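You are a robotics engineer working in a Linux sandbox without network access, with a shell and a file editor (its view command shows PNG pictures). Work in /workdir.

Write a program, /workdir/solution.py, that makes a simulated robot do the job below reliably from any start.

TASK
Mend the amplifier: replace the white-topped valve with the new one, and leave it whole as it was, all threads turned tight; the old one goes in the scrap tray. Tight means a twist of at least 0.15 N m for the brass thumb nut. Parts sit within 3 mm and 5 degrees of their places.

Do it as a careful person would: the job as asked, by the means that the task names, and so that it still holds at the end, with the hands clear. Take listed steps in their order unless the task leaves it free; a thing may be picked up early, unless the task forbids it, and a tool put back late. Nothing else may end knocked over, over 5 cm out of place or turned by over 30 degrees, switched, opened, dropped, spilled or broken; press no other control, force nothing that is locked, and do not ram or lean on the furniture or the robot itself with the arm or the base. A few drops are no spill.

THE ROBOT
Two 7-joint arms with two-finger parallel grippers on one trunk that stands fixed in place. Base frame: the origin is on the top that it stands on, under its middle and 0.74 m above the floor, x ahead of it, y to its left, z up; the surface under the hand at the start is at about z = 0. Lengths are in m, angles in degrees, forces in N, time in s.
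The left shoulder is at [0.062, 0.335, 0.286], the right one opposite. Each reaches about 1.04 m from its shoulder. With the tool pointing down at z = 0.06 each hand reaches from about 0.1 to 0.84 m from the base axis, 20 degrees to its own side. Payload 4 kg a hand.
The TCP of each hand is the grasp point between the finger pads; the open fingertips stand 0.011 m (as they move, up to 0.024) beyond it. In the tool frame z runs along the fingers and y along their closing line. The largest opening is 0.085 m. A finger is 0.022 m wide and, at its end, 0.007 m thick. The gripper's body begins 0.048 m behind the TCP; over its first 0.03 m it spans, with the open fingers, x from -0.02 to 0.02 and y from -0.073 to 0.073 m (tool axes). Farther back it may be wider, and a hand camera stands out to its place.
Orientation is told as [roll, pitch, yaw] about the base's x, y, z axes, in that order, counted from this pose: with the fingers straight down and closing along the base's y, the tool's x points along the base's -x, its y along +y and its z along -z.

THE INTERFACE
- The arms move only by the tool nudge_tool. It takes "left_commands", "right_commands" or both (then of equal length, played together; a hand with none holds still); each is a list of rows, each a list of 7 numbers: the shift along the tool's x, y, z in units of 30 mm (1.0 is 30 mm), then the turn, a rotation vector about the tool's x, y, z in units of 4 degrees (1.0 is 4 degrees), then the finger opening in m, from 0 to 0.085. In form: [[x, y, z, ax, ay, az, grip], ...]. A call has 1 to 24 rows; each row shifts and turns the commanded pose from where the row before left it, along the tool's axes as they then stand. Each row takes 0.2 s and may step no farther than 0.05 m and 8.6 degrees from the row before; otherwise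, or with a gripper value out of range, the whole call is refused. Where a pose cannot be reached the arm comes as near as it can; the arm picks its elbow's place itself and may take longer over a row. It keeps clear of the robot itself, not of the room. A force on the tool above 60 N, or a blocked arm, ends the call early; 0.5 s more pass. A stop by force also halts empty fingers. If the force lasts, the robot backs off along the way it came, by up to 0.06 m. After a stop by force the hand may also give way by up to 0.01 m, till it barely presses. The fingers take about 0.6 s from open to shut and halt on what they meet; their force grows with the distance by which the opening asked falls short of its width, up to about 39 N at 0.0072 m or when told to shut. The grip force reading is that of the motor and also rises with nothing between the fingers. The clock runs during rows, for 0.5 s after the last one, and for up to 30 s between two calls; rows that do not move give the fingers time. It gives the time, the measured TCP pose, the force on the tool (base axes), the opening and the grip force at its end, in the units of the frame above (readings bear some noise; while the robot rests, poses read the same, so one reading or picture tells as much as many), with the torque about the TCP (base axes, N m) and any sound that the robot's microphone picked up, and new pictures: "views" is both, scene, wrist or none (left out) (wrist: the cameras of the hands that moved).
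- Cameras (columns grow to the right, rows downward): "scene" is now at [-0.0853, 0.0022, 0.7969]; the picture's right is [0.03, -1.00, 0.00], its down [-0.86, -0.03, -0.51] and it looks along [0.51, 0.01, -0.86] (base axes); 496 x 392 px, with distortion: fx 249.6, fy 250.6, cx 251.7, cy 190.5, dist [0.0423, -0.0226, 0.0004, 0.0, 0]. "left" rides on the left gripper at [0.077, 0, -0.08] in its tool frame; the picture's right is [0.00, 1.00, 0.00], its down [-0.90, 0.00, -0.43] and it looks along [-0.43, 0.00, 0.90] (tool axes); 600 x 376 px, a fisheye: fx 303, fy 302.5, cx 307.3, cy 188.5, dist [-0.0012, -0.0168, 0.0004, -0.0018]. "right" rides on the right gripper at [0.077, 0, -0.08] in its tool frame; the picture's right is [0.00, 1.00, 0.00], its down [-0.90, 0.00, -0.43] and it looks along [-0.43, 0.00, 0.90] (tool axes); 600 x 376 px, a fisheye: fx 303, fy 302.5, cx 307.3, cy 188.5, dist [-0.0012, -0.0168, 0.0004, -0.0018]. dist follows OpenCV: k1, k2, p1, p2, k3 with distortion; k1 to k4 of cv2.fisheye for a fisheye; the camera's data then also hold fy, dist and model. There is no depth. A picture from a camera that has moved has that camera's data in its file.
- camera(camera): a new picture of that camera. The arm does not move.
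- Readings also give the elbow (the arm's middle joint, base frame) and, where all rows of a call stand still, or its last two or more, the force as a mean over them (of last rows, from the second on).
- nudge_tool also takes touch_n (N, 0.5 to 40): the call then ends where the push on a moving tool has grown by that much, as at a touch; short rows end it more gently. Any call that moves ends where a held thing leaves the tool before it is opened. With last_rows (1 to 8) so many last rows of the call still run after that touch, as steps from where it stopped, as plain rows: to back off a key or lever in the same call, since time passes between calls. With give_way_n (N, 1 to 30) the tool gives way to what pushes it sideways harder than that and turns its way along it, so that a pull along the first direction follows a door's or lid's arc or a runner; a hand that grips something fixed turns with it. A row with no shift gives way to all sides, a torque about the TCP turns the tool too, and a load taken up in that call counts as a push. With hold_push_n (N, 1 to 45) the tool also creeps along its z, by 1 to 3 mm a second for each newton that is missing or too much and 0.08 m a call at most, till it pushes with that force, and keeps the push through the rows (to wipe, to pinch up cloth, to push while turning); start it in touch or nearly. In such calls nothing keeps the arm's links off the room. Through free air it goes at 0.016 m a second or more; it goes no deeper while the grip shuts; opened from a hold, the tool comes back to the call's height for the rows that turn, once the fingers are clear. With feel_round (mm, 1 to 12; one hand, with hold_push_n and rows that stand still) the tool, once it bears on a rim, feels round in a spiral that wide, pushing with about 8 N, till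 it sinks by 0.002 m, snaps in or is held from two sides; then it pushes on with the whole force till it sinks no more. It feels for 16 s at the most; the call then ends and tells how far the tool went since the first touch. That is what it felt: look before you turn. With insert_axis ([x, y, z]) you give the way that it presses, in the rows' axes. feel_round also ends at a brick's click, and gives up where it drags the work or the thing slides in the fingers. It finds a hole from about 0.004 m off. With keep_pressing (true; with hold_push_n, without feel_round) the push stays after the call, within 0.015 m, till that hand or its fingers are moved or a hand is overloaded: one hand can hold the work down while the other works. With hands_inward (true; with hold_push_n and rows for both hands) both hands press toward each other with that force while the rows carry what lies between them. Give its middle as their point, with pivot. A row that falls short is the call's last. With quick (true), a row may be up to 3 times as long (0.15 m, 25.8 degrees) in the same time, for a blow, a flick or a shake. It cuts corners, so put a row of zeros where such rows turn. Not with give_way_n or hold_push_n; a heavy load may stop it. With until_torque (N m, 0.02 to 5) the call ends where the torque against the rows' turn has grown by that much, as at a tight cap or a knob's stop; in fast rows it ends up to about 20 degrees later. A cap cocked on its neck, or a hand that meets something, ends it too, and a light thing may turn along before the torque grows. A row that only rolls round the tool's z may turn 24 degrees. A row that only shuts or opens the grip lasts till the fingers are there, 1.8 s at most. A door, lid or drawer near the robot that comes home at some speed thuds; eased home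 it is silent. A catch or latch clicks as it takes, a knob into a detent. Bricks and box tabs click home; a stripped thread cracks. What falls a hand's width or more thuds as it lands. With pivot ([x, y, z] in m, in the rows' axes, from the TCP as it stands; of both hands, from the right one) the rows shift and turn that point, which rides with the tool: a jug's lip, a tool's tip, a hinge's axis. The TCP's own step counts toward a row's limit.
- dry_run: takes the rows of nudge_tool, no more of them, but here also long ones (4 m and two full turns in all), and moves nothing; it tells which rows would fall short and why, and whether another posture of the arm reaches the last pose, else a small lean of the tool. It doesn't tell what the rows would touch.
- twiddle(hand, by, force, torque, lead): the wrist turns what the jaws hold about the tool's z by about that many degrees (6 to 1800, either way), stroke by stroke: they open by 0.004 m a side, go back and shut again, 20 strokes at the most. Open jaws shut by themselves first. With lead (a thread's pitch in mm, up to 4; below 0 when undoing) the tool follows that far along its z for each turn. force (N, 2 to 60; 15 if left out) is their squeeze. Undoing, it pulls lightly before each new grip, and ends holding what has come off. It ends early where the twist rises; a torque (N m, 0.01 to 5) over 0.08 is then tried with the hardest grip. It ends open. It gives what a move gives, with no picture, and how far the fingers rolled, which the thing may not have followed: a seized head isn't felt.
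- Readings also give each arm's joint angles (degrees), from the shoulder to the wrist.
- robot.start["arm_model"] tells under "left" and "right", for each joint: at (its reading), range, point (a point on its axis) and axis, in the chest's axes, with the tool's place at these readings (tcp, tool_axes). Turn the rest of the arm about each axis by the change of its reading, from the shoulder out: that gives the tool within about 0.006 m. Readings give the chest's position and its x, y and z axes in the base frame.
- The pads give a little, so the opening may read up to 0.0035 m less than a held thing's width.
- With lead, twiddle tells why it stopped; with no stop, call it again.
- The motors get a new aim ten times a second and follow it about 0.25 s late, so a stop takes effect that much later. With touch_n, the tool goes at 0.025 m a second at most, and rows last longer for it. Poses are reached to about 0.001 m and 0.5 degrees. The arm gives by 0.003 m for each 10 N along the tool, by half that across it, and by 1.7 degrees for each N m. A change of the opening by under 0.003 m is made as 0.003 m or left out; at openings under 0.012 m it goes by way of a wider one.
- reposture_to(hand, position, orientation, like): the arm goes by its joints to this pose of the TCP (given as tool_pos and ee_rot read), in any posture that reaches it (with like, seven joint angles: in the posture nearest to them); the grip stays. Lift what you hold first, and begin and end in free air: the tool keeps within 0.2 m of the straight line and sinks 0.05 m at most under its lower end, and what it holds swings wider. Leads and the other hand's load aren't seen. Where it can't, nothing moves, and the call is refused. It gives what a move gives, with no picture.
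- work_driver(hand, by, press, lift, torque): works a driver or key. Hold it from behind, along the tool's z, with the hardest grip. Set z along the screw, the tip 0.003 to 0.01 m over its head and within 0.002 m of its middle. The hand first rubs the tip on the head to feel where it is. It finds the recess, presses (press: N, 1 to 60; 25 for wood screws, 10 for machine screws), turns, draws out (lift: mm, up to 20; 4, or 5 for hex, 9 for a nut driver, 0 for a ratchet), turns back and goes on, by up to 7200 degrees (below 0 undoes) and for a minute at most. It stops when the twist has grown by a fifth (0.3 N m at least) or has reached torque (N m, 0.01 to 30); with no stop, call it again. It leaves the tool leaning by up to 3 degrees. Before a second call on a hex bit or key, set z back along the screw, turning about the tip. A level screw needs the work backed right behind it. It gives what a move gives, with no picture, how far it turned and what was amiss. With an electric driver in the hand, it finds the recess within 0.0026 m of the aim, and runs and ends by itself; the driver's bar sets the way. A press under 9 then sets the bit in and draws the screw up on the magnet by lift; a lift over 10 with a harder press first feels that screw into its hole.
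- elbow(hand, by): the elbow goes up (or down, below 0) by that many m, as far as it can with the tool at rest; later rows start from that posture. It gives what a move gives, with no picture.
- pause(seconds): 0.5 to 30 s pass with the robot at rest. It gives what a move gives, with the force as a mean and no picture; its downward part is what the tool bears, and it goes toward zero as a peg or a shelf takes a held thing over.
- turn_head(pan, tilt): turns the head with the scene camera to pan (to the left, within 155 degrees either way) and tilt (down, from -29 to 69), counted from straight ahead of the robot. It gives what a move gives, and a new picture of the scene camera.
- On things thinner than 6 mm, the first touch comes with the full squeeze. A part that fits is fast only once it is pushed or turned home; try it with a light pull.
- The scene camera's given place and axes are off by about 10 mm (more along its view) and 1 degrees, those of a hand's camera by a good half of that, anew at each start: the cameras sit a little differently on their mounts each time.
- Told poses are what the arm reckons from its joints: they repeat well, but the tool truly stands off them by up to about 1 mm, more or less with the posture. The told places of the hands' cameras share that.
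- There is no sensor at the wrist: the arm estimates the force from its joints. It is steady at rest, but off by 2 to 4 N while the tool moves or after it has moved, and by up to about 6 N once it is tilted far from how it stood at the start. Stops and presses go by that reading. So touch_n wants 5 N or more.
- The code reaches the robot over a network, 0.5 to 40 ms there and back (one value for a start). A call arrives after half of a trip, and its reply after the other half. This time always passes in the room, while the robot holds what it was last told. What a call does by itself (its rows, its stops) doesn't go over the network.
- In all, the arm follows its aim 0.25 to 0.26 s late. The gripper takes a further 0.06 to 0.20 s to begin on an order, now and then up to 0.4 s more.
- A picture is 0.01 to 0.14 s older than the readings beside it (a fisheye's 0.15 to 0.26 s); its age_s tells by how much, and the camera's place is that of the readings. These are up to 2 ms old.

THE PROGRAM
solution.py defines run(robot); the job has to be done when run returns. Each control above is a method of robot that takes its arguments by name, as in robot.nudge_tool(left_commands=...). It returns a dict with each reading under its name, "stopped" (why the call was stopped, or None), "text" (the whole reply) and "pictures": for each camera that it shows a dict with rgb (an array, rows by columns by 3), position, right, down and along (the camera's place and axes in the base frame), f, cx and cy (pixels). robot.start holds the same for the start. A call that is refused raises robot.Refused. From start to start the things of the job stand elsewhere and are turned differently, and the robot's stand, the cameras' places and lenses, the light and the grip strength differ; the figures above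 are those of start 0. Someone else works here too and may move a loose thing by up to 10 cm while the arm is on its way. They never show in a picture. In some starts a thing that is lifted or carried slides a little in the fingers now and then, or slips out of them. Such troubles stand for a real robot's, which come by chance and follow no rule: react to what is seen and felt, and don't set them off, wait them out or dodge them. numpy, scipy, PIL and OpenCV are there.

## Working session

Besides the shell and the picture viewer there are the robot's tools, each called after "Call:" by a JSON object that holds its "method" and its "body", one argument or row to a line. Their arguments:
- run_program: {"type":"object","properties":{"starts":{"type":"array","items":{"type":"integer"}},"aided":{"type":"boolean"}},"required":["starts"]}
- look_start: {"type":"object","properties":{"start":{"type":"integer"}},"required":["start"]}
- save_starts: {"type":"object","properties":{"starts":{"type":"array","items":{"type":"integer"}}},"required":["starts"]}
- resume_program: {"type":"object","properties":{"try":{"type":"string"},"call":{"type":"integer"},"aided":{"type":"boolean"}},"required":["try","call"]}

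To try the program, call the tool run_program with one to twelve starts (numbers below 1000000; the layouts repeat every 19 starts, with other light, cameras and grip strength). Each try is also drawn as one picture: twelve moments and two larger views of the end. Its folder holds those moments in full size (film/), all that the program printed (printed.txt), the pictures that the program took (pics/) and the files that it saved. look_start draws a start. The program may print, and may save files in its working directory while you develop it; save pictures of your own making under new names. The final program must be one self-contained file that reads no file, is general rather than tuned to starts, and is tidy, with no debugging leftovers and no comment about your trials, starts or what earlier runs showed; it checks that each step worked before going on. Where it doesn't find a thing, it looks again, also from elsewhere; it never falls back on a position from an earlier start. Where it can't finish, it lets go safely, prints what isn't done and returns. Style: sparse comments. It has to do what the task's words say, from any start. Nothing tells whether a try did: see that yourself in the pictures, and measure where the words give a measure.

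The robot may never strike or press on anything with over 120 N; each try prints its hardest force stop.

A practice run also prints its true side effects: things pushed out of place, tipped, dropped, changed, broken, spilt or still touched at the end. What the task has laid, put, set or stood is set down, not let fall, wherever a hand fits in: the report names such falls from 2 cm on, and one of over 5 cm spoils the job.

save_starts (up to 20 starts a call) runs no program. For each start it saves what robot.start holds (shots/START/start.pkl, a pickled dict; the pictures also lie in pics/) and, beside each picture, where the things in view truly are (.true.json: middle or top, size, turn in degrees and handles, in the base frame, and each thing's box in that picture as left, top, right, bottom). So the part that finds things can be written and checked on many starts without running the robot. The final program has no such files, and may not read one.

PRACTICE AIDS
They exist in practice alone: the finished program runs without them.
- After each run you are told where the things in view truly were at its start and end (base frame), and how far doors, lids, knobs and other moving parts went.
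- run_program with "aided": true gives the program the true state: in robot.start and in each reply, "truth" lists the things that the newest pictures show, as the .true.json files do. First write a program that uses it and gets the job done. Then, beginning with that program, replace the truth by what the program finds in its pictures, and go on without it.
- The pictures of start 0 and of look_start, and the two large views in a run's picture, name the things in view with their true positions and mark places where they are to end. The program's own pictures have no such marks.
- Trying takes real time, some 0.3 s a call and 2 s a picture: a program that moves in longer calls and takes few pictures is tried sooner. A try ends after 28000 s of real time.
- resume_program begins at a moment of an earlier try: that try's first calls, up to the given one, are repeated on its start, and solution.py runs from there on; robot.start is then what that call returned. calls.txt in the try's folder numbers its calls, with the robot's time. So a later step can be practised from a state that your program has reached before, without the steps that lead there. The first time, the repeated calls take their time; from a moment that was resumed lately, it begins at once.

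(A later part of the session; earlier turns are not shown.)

```bash
cd /workdir && cat dev/job.py
```

```text
# ---------------------------------------------------------------- the job

HAND = np.vstack([lattice(part, 0.015) for part in (
    PALM, box((-0.04, 0.04), (-0.04, 0.04), (-0.078, -0.35)), box((0.04, 0.1), (-0.025, 0.025), (-0.062, -0.2)))])
BASE_GRIP, GLASS_GRIP, GRIP_DEPTH = 0.024, 0.0664, 0.013
NUT_GRIP, CAGE_GRIP = 0.0265, 0.0815
MEETING = np.array([0.33, 0.0, 0.25])


def hand_points(*gaps):
    return np.vstack([lattice(part, 0.006) for gap in gaps for part in finger_boxes(gap)] + [HAND])


def clearance(points, things):
    return min(thing.distance(points).min() for thing in things)


def pointing_down(yaw):
    return rot(UP, yaw) @ DOWN


def require(condition, complaint):
    if not condition:
        raise Trouble(complaint)


class Job:
    def __init__(self, robot):
        self.link = Link(robot)
        self.left, self.right = Arm(self.link, 'left'), Arm(self.link, 'right')
        self.board = self.amp = None
        self.loose = {}

    def other(self, arm):
        return self.right if arm is self.left else self.left

    def use(self, arm):
        self.other(arm).park()
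        return arm

    def obstacles(self, but=None):
        """What stands on the bench, the robot's own posts and the leaflet behind the board."""
        post = box((-0.04, 0.04), (-0.04, 0.04), (0, 0.34))
        feet = [np.zeros(3)] + [arm.chain.point[0] * [1, 1, 0] for arm in (self.left, self.right)]
        fixed = [Thing([], foot, rot(UP, yaw), bulk=[post]) for foot in feet for yaw in (0, 45)]
        fixed.append(Thing([], self.board.at([-0.064, -0.2, 0]), self.board.R,
                           bulk=[box((-0.022, 0.022), (-0.022, 0.022), (0, 0.025))]))
        fixed.append(Thing([], self.board.at([0.145, 0, 0]), self.board.R @ rot(Y, 25),
                           bulk=[box((0, 0.02), (-0.26, 0.26), (0, 0.3))]))
        return fixed + [self.amp] + [thing for name, thing in self.loose.items() if name != but]

    # ---- looking

    def survey(self):
        picture = self.link.state['pictures']['scene']
        for pan in (None, 0, 30, -30):
            if pan is not None:
                picture = self.link.call('turn_head', pan=pan, tilt=62)['pictures']['scene']
            self.board = spot_board(View(picture, Camera()))
            if self.board:
                break
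        require(self.board, 'the parts board was not found')
        for arm in (self.left, self.right):
            back = np.array([min(arm.p[0], 0.3), np.sign(arm.chain.shoulder[1]) * max(abs(arm.p[1]), 0.15), 0.34])
            arm.move(back, within=0.02)
        self.calibrate(self.use(self.right))
        views = self.calibrate(self.use(self.left))
        for name, spot in (('tray', spot_tray), ('new valve', partial(spot_valve, self.board))):
            for view, end in itertools.product(views, (0.2, -0.2)):
                found = spot(view.without(self.obstacles()), self.board.at([0, end, 0]))
                if found:
                    self.loose[name] = found
                    break

    def calibrate(self, arm):
        """Finds how the hand's camera really sits by fitting the board, the chassis and the nut from all round."""
        p = self.board.at([-0.02, 0, 0.28])
        arm.cross(p, arm.upright(p))
        views = [arm.look()]
        self.amp = spot_amplifier(views[0], self.board.p, self.board.yaw)
        require(self.amp, 'the amplifier was not found')
        for wrist, offset in ((132, [0, 0, 0.22]), (44, [0, 0.05, 0.28]), (-44, [0, 0, 0.22]), (-132, [0, -0.05, 0.28])):
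            p = self.amp.at(offset)
            arm.travel(p, arm.upright(p, wrist))
            views.append(arm.look())
        fit(views, [self.board, self.amp], (30, 20, 10, 5), arm.camera)
        balance(arm.camera, views, self.board)
        nut = new_nut(self.amp.at([0, 0, CAGE_TOP]))
        support = fit(views, [self.board, self.amp, nut], camera=arm.camera)
        require(support[BOARD] > 120 and support[CHASSIS] > 120 and support[NUT] > 30, 'the camera could not be checked')
        self.nut_on_stud = nut
        for view, pose in zip(views, arm.poses_seen[-len(views):]):
            view.hide_hand(*pose)
        return views

    def sight_amplifier(self, arm, p, R):
        """Looks at the amplifier from the pose, given in its frame, and follows it if it has been moved."""
        for _ in range(4):
            before = self.amp.p
            arm.cross(self.amp.at(p), self.amp.R @ R, z=min(p[2], 0.26))
            view = arm.look()
            if fit([view], [self.amp])[CHASSIS] < 25:
                self.amp = spot_amplifier(view, before, self.amp.yaw) or self.amp
                if fit([view], [self.amp], (12, 8, 4, 2.5))[CHASSIS] < 25:
                    p = np.add(p, 0.03 * UP)
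                    continue
            if np.linalg.norm(self.amp.p - before) < 0.015:
                return view
        raise Trouble('the amplifier was not found')

    def search(self, arm, name, spot):
        """Finds a loose thing from above, where it was last or else anywhere round the board."""
        places = [self.board.at([x, y, 0]) for y in (-0.2, 0.2, -0.33, 0.33, 0) for x in (-0.08, 0.05)]
        if name in self.loose:
            places.insert(0, self.loose[name].middle)
        for place in places:
            for _ in range(3):
                view = self.look_down(arm, place)
                found = spot(view.without(self.obstacles(name)), place)
                if found is None:
                    break
                self.loose[name] = found
                if np.linalg.norm((found.middle - place)[:2]) < 0.06:
                    return view, found
                place = found.middle
        raise Trouble(f'the {name} was not found')

    def look_down(self, arm, place, z=0.21, wrist=0.0):
        p = np.r_[place[:2], z]
        out = (p - arm.chain.shoulder) * [1, 1, 0]
        p += unit(out) * (np.clip(np.linalg.norm(out), 0.24, 0.62) - np.linalg.norm(out))
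        arm.cross(p, arm.upright(p, wrist), within=0.02)
        return arm.look()

    def free_spot(self, arm, size, tool_z, ends):
        """The place on the bare board with most room for something of this size."""
        for end in ends:
            centre = self.board.at([0.05, end * 0.2, BOARD_TOP])
            grid, colours, shown = self.look_down(arm, centre, 0.24).plan(centre, 0.2, 0.004)
            bare = cv2.medianBlur(((is_board(colours) > 0.5) & shown).astype(np.uint8), 5)
            room = cv2.distanceTransform(bare, cv2.DIST_L2, 3) * 0.004
            footprint = lattice(box((-size[0] / 2, size[0] / 2), (-size[1] / 2, size[1] / 2), (0,)), 0.012) @ self.board.R.T
            options = []
            for p in grid[20:-20:2, 20:-20:2].reshape(-1, 3):
                cells = np.round((p + footprint - grid[0, 0]) / 0.004).astype(int)
                options.append((room[cells[:, 0], cells[:, 1]].min(), tuple(p)))
            for margin, p in sorted(options, reverse=True):
                p, at = np.array(p), np.r_[p[:2], tool_z]
                if margin > 0.008 and arm.ease(at, arm.rolled(at, DOWN, 0)) > 0 and self.amp.distance(at[None]) > 0.06:
                    return p
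        raise Trouble('no room was found on the board')

    # ---- the nut and the cage

    def over_stud(self, arm, z, wrist):
        p = self.amp.at([0, 0, z])
        return p, arm.rolled(p, DOWN, wrist)

    def unscrew_nut(self):
        arm = self.use(self.left)
        stroke = 264 * arm.chain.roll_sign
        view = self.sight_amplifier(arm, [0, 0, 0.21], self.amp.R.T @ self.over_stud(arm, 0.21, stroke / 2)[1])
        nut = new_nut(self.amp.at([0, 0, CAGE_TOP]))
        require(fit([view], [nut])[NUT] > 8, 'the nut is not on the stud')
        arm.open(0.038)
        p, R = self.over_stud(arm, CAGE_TOP + NUT_GRIP, stroke / 2)
        require(not arm.feel(p, 0.005), 'the fingers met something beside the nut')
        rise = NUT_PITCH * 264 / 360
        for done in range(1, 14):
            arm.arrive(p, R, 0.0008)
            arm.shut(NUT_WIDTH)
            if done * 264 < 360 * NUT_TURNS:
                arm.spin(-264, -rise)
                p = p + rise * UP
            else:
                arm.line(arm.aim_p + 0.001 * UP)
                arm.spin(-264, -rise)
                if not arm.feel(arm.aim_p + 0.008 * UP, 0.001):
                    break
            arm.open(0.038)
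            arm.spin(264)
        else:
            raise Trouble('the nut did not come off')
        arm.move(arm.aim_p + 0.02 * UP, step=0.006)
        self.loose['nut'] = self.set_down(arm, new_nut(self.free_spot(arm, (0.05, 0.05), 0.035, (-1, 1))), NUT_GRIP, None)

    def set_down(self, arm, thing, grip_height, R, z=0.21):
        p = thing.at([0, 0, grip_height])
        R = arm.rolled(p, DOWN, 0) if R is None else R
        arm.cross(p + 0.04 * UP, R, z)
        if not arm.feel(p + 0.006 * UP, 0.005):
            arm.feel(p - 0.015 * UP, 0.0015)
        require(abs(arm.p[2] - p[2]) < 0.012, 'something is in the way on the board')
        arm.open(arm.held_width + 0.014)
        arm.move(arm.aim_p + 0.05 * UP, step=0.02)
        return thing

    def across(self, arm, thing, p):
        """The upright hand that closes along the thing's x axis, the way round that is easier on the wrist."""
        return min((pointing_down(thing.yaw + yaw) for yaw in (90, -90)), key=lambda R: abs(arm.chain.posture(p, R)[0][6]))

    def lift_cage_off(self):
        arm = self.use(self.left)
        place = new_cage(self.free_spot(arm, (CAGE_WIDTH, 0.118), 0.09, (1, -1)), self.board.yaw)
        R = self.across(arm, self.amp, self.amp.at([0, 0, CAGE_TOP]))
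        self.cage_grip = self.amp.R.T @ R
        self.sight_amplifier(arm, [0, 0, 0.21], self.cage_grip)
        arm.open(0.068)
        p, R = self.amp.at([0, 0, CHASSIS_TOP + CAGE_GRIP]), self.amp.R @ self.cage_grip
        arm.move(p + 0.045 * UP, R, within=0.001)
        require(not arm.feel(p, 0.005), 'the fingers met something beside the cage')
        arm.shut(CAGE_WIDTH)
        arm.move(p + 0.02 * UP, step=0.005)
        arm.move(p + 0.11 * UP, step=0.012)
        self.loose['cage'] = self.set_down(arm, place, CAGE_GRIP, place.R @ self.cage_grip, 0.255)

    def pick_up(self, arm, name, spot, grasp, width):
        """Takes a loose thing, looking at it again from close by before the hand goes down."""
        view, thing = self.search(arm, name, spot)
        fit([view], [thing], (12, 8, 4, 2.5))
        for _ in range(3):
            p, R = grasp(thing)
            arm.cross(p - 0.065 * R[:, 2], R)
            close, before = arm.look(), thing.p
            support = fit([close], [thing], (12, 8, 4, 2.5))
            if sum(support.values()) > 15 and np.linalg.norm(thing.p - before) < 0.008:
                break
            view, thing = self.search(arm, name, spot)
            fit([view], [thing], (12, 8, 4, 2.5))
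        fit([view, close], [thing])
        p, R = grasp(thing)
        arm.open(width + 0.016)
        arm.move(p - 0.04 * R[:, 2], R, within=0.001)
        require(not arm.feel(p, 0.005), f'the fingers met something beside the {name}')
        arm.shut(width)
        del self.loose[name]
        return thing.relative(arm.p, arm.R)

    def refit_cage(self):
        arm = self.use(self.left)
        yaw = self.loose['cage'].yaw

        def grasp(cage):
            return cage.at([0, 0, CAGE_GRIP]), rot(UP, yaw + wrap(cage.yaw - yaw, 180)) @ self.cage_grip

        self.sight_amplifier(arm, [0, 0, 0.22], self.cage_grip)
        self.pick_up(arm, 'cage', spot_cage, grasp, CAGE_WIDTH)
        self.sight_amplifier(arm, [0, 0, 0.255], self.cage_grip)
        p, R = self.amp.at([0, 0, CHASSIS_TOP + CAGE_GRIP]), self.amp.R @ self.cage_grip
        arm.move(p + 0.1 * UP, R, within=0.001)
        require(not arm.feel(p + 0.02 * UP, 0.005), 'the cage does not go over the valves')
        arm.arrive(p + 0.02 * UP, R, 0.0006)
        arm.feel(p - 0.006 * UP)
        if arm.p[2] > p[2] + 0.003:
            arm.wait(2, hold_push_n=10, feel_round=4)
            arm.feel(np.r_[arm.p[:2], p[2] - 0.006])
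        require(arm.p[2] < p[2] + 0.002, 'the cage does not sit down')
        arm.open(0.068)
        arm.move(arm.aim_p + 0.06 * UP, step=0.012)

    def refit_nut(self):
        arm = self.use(self.left)
        stroke = 264 * arm.chain.roll_sign

        def grasp(nut):
            p = nut.at([0, 0, NUT_GRIP])
            return p, arm.rolled(p, DOWN, 0)

        self.pick_up(arm, 'nut', spot_nut, grasp, NUT_WIDTH)
        self.sight_amplifier(arm, [0, 0, 0.21], self.amp.R.T @ self.over_stud(arm, 0.21, -stroke / 2)[1])
        started = CAGE_TOP + NUT_TURNS * NUT_PITCH + NUT_GRIP
        p, R = self.over_stud(arm, started, -stroke / 2)
        arm.move(p + 0.013 * UP, R, step=0.01, within=0.0006)
        arm.feel(p - 0.005 * UP, 0.0015, 6)
        if arm.p[2] > started + 0.004:
            arm.wait(2, hold_push_n=6, feel_round=4)
        require(arm.p[2] < started + 0.003, 'the nut does not go onto the stud')
        p[2] = arm.p[2]
        arm.spin(264, hold_push_n=4)
        rise = NUT_PITCH * 264 / 360
        for done in range(1, 7):
            arm.open(0.038)
            arm.spin(-264)
            arm.arrive(p - done * rise * UP, R, 0.0008)
            arm.shut(NUT_WIDTH)
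            arm.spin(264, rise)
        arm.open(0.038)
        arm.spin(-132)
        arm.arrive(p - 7 * rise * UP, arm.rolled(p, DOWN, 0), 0.0008)
        for _ in range(4):
            reply = self.link.call('twiddle', hand=arm.side, by=540, force=30, torque=0.28, lead=1000 * NUT_PITCH)
            arm.sync()
            if 'rose' in (reply['stopped'] or '') and abs(reply['fingers rolled']) < 15:
                break
        else:
            raise Trouble('the nut did not come tight')
        arm.grip = None
        arm.open(0.04)
        arm.move(arm.aim_p + 0.05 * UP, step=0.012)

    # ---- the valves

    def meeting(self, top):
        """The valve where the hands pass it, its x axis toward the hand that has its base."""
        toward_top = np.sign(top.chain.shoulder[1]) * Y
        R = axes(UP + 0.36 * toward_top, -toward_top)
        return new_valve(MEETING - BASE_GRIP * R[:, 2], R)

    def base_grasp(self, valve):
        R = axes(-valve.R[:, 0], -valve.R[:, 2])
        return valve.at([0, 0, BASE_GRIP]) - GRIP_DEPTH * R[:, 2], R

    def inspect(self, top, held):
        """Shows the valve in the top hand to the other hand's camera from three sides; tells if its key was seen."""
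        viewer, valve = self.other(top), self.meeting(top)
        p, R = self.base_grasp(valve)
        viewer.open(0.056)
        viewer.cross(p - 0.05 * R[:, 2], R, 0.26)
        camera, views = Camera(), []
        camera.gain = viewer.camera.gain
        p = valve.at([0, 0, GLASS_GRIP])
        side = 1 if top.q[6] > 0 else -1
        for wrist in (115 * side, 0, -115 * side):
            top.travel(p, top.rolled(p, axes(-valve.R[:, 2], X), wrist))
            views.append(viewer.look().seen_from(top.p, top.R, camera))
        held.solids, held.free = [RAISED_BASE, SPIGOT], [0, 1, 2, 3, 4]
        support = fit(views, [held], (20, 12, 6, 3, 2.5), camera)
        require(support[RAISED_BASE] > 60, 'the valve in the hand was not seen well')
        key = stripe_angle(views, held)
        if key is not None:
            held.R = held.R @ rot(UP, key)
        return key is not None

    def take_base(self, receiver, top, held):
        """The receiver shuts on the base of the valve in the top hand; returns where the valve is."""
        actual = held.carried(top.p, top.R)
        p, R = self.base_grasp(new_valve(actual.p, axes(actual.R[:, 2], self.meeting(top).R[:, 0])))
        receiver.move(p - 0.04 * R[:, 2], R, within=0.001)
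        require(not receiver.feel(p, 0.005), 'the hands met')
        receiver.shut(BASE_WIDTH)
        top.open(0.056)
        return actual

    def take_glass(self, top, giver, held, R):
        """The top hand, turned to R, shuts on the glass of the valve in the giver; returns how it holds it."""
        actual = held.carried(giver.p, giver.R)
        p = actual.at([0, 0, GLASS_GRIP])
        require(not top.feel(p, 0.005), 'the hands met')
        top.shut(GLASS_WIDTH)
        giver.open(0.056)
        giver.move(giver.aim_p - 0.05 * giver.aim_R[:, 2], step=0.015)
        return actual.relative(top.p, top.R)

    def pull_old_valve(self):
        arm = self.use(self.left)
        grip = self.amp.R.T @ self.across(arm, self.amp, self.amp.at([0, 0, 0.12]))
        view = self.sight_amplifier(arm, [0, 0, 0.22], grip)
        dome = lathe((0.072, 0.008), (0.076, 0.006), (0.08, 0.003)) + VALVE_SEAT * UP
        levels = {y: np.median(light(view.colour(view.project(self.amp.at(dome + y * Y)))))
                  for y in (-SOCKET_SPACING / 2, SOCKET_SPACING / 2)}
        note('domes', levels)
        self.socket = max(levels, key=levels.get) * Y
        require(max(levels.values()) > 1.5 * min(levels.values()), 'neither valve has a white top')
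        valve = self.seated_valve()
        p, R = valve.at([0, 0, GLASS_GRIP]), self.amp.R @ grip
        arm.open(0.044)
        arm.move(p + 0.065 * UP, R, within=0.001)
        require(not arm.feel(p, 0.005), 'the fingers met something beside the old valve')
        arm.shut(GLASS_WIDTH)
        held = valve.relative(arm.p, arm.R)
        arm.move(p + 0.02 * UP, step=0.003)
        arm.move(p + 0.13 * UP, step=0.015)
        return arm, held

    def seated_valve(self):
        return new_valve(self.amp.at(self.socket + VALVE_SEAT * UP), self.amp.R @ rot(UP, 180))

    def scrap_old_valve(self):
        self.use(self.right)
        view, tray = self.search(self.right, 'tray', spot_tray)
        fit([view], [tray], (8, 5, 3))
        note('tray', tray.p, tray.yaw)
        top, held = self.pull_old_valve()
        arm, valve = self.other(top), self.meeting(top)
        p = valve.at([0, 0, GLASS_GRIP])
        top.cross(p, top.rolled(p, axes(-valve.R[:, 2], X), 115), 0.26)
        self.inspect(top, held)
        note('held', held.p, held.R[:, 2], held.yaw, held.carried(top.p, top.R).middle)
        held = self.take_base(arm, top, held).relative(arm.p, arm.R)
        top.move(top.aim_p - 0.06 * top.aim_R[:, 2], step=0.015)
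        top.park()
        options = []
        for sign in (1, -1):
            R = axes(sign * tray.R[:, 1], UP) @ axes(held.R[:, 2], -UP).T
            p = tray.at([0, 0, TRAY_FLOOR + 0.016]) - R @ held.middle
            options.append((arm.ease(p, R), p, R))
        ease, p, R = max(options, key=lambda option: option[0])
        require(ease > 0, 'the tray is out of reach')
        arm.cross(p + 0.05 * UP, R, 0.24)
        if not arm.feel(p + 0.005 * UP, 0.005):
            arm.feel(p - 0.004 * UP, 0.0015)
        require(arm.p[2] < p[2] + 0.005, 'the old valve does not go down into the tray')
        arm.open(0.042)
        arm.move(arm.aim_p + 0.06 * UP, step=0.012)

    def lying_grasp(self, valve, arms):
        """The best way for one of the arms to take the lying valve by its base, with the camera over the pins."""
        points, obstacles = hand_points(BASE_WIDTH, BASE_WIDTH + 0.012), self.obstacles('new valve')
        straight = axes(-axes(valve.R[:, 2], UP)[:, 0], -valve.R[:, 2])
        options = []
        for roll, pitch, depth in itertools.product(range(-30, 31, 6), range(-30, 19, 6), (0.013, 0.016, 0.019)):
            R = straight @ rot(X, roll) @ rot(Y, pitch)
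            p = valve.at([0, 0, BASE_GRIP]) - depth * R[:, 2]
            hand = p + points @ R.T
            if min(hand[:, 2].min(), clearance(hand, [self.board])) < 0:
                continue
            low = hand[:, 2] < 0.06
            room = min(clearance(hand[low], obstacles) / 0.004, clearance(hand[~low], obstacles) / 0.012, 1)
            for arm in arms:
                ease = min(arm.ease(p, R), arm.ease(p - 0.04 * R[:, 2], R))
                if min(room, ease) > 0:
                    options.append(((abs(roll) + 0.7 * abs(pitch)) / 30 + 100 * depth - 3 * room - 2 * ease, arm, p, R))
        require(options, 'no way was found to take the new valve')
        return min(options, key=lambda option: option[0])[1:]

    def take_new_valve(self):
        spot = partial(spot_valve, self.board)
        view, valve = self.search(self.use(self.right), 'new valve', spot)
        arm, p, R = self.lying_grasp(valve, [self.left, self.right])
        self.use(arm).cross(p - 0.07 * R[:, 2], arm.leaned(p - 0.07 * R[:, 2], R), within=0.01)
        valve = spot(arm.look().without(self.obstacles('new valve')), valve.middle)
        require(valve, 'the new valve is not where it was')
        note('valve', valve.middle, heading(valve.R[:, 2]))
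        arm, p, R = self.lying_grasp(valve, [arm])
        arm.open(BASE_WIDTH + 0.012)
        arm.move(p - 0.04 * R[:, 2], R, within=0.001)
        require(not arm.feel(p, 0.004), 'the fingers met something beside the new valve')
        arm.shut(BASE_WIDTH)
        del self.loose['new valve']
        held = valve.relative(arm.p, arm.R)
        arm.move(p - 0.04 * R[:, 2], step=0.012, within=0.01)
        return arm, held

    def seating(self, held):
        """The hand's pose with the held valve home in the socket."""
        seat = self.seated_valve()
        R = seat.R @ held.R.T
        return seat.p - R @ held.p, R

    def fit_new_valve(self):
        giver, held = self.take_new_valve()
        top = self.other(giver)
        valve = self.meeting(top)
        R = valve.R @ axes(held.R[:, 2], -UP).T
        giver.cross(valve.p - R @ held.p, R, 0.24)
        giver.look()
        p = valve.at([0, 0, GLASS_GRIP])
        R = top.rolled(p, axes(-valve.R[:, 2], X), 115)
        top.open(0.056)
        top.cross(p - 0.05 * R[:, 2], R, 0.3)
        held = self.take_glass(top, giver, held.carried(np.zeros(3), np.eye(3)), R)
        wanted = self.across(top, self.amp, self.amp.at([0, 0, 0.12])).T @ self.seated_valve().R[:, 0]
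        for _ in range(4):
            seen = self.inspect(top, held)
            off = wrap(held.yaw - heading(wanted)) if seen else 50
            note('held', held.p, held.R[:, 2], held.yaw, seen, off, held.carried(top.p, top.R).middle)
            if abs(off) < 25:
                break
            start = top.rolled(p, top.aim_R, -off / 2 * top.chain.roll_sign)
            top.travel(p, start)
            held = self.take_base(giver, top, held).relative(giver.p, giver.R)
            actual = held.carried(giver.p, giver.R)
            top.move(top.aim_p - 0.015 * top.aim_R[:, 2])
            top.travel(actual.at([0, 0, GLASS_GRIP + 0.015]), axes(-actual.R[:, 2], start @ rot(UP, off) @ X), 0.001)
            held = self.take_glass(top, giver, held, None)
        else:
            raise Trouble('the key of the new valve could not be lined up')
        giver.move(giver.aim_p - 0.07 * giver.aim_R[:, 2])
        giver.park()
        self.insert(top, held)

    def insert(self, arm, held):
        p, R = self.seating(held)
        self.sight_amplifier(arm, (p + 0.125 * UP - self.amp.p) @ self.amp.R, self.amp.R.T @ R)
        p, R = self.seating(held)
        arm.move(p + 0.09 * UP, R, within=0.001)
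        require(not arm.feel(p + 0.02 * UP, 0.005), 'the new valve met something above the socket')
        arm.arrive(p + 0.02 * UP, R, 0.0006)
        arm.look()
        arm.feel(p - 0.003 * UP, 0.0015, 6)
        if arm.p[2] > p[2] + 0.012:
            arm.wait(2, hold_push_n=8, feel_round=4)
        for turn in (8, -16, 24, -32):
            if arm.p[2] > p[2] + 0.007:
                arm.spin(turn, hold_push_n=6)
        require(arm.p[2] < p[2] + 0.007, 'the pins do not go into the socket')
        arm.wait(10, hold_push_n=25)
        require(arm.p[2] < p[2] + 0.002, 'the new valve does not go home')
        arm.open(0.044)
        arm.move(arm.aim_p + 0.07 * UP, step=0.012)


def run(robot):
    j = Job(robot)
    j.survey()
    note('board', j.board.p, j.board.yaw, 'amp', j.amp.p, j.amp.yaw, {k: (t.middle, t.yaw) for k, t in j.loose.items()})
    j.unscrew_nut()
    j.lift_cage_off()
    j.scrap_old_valve()
    j.fit_new_valve()
    j.refit_cage()
    j.refit_nut()
    j.left.park()
```

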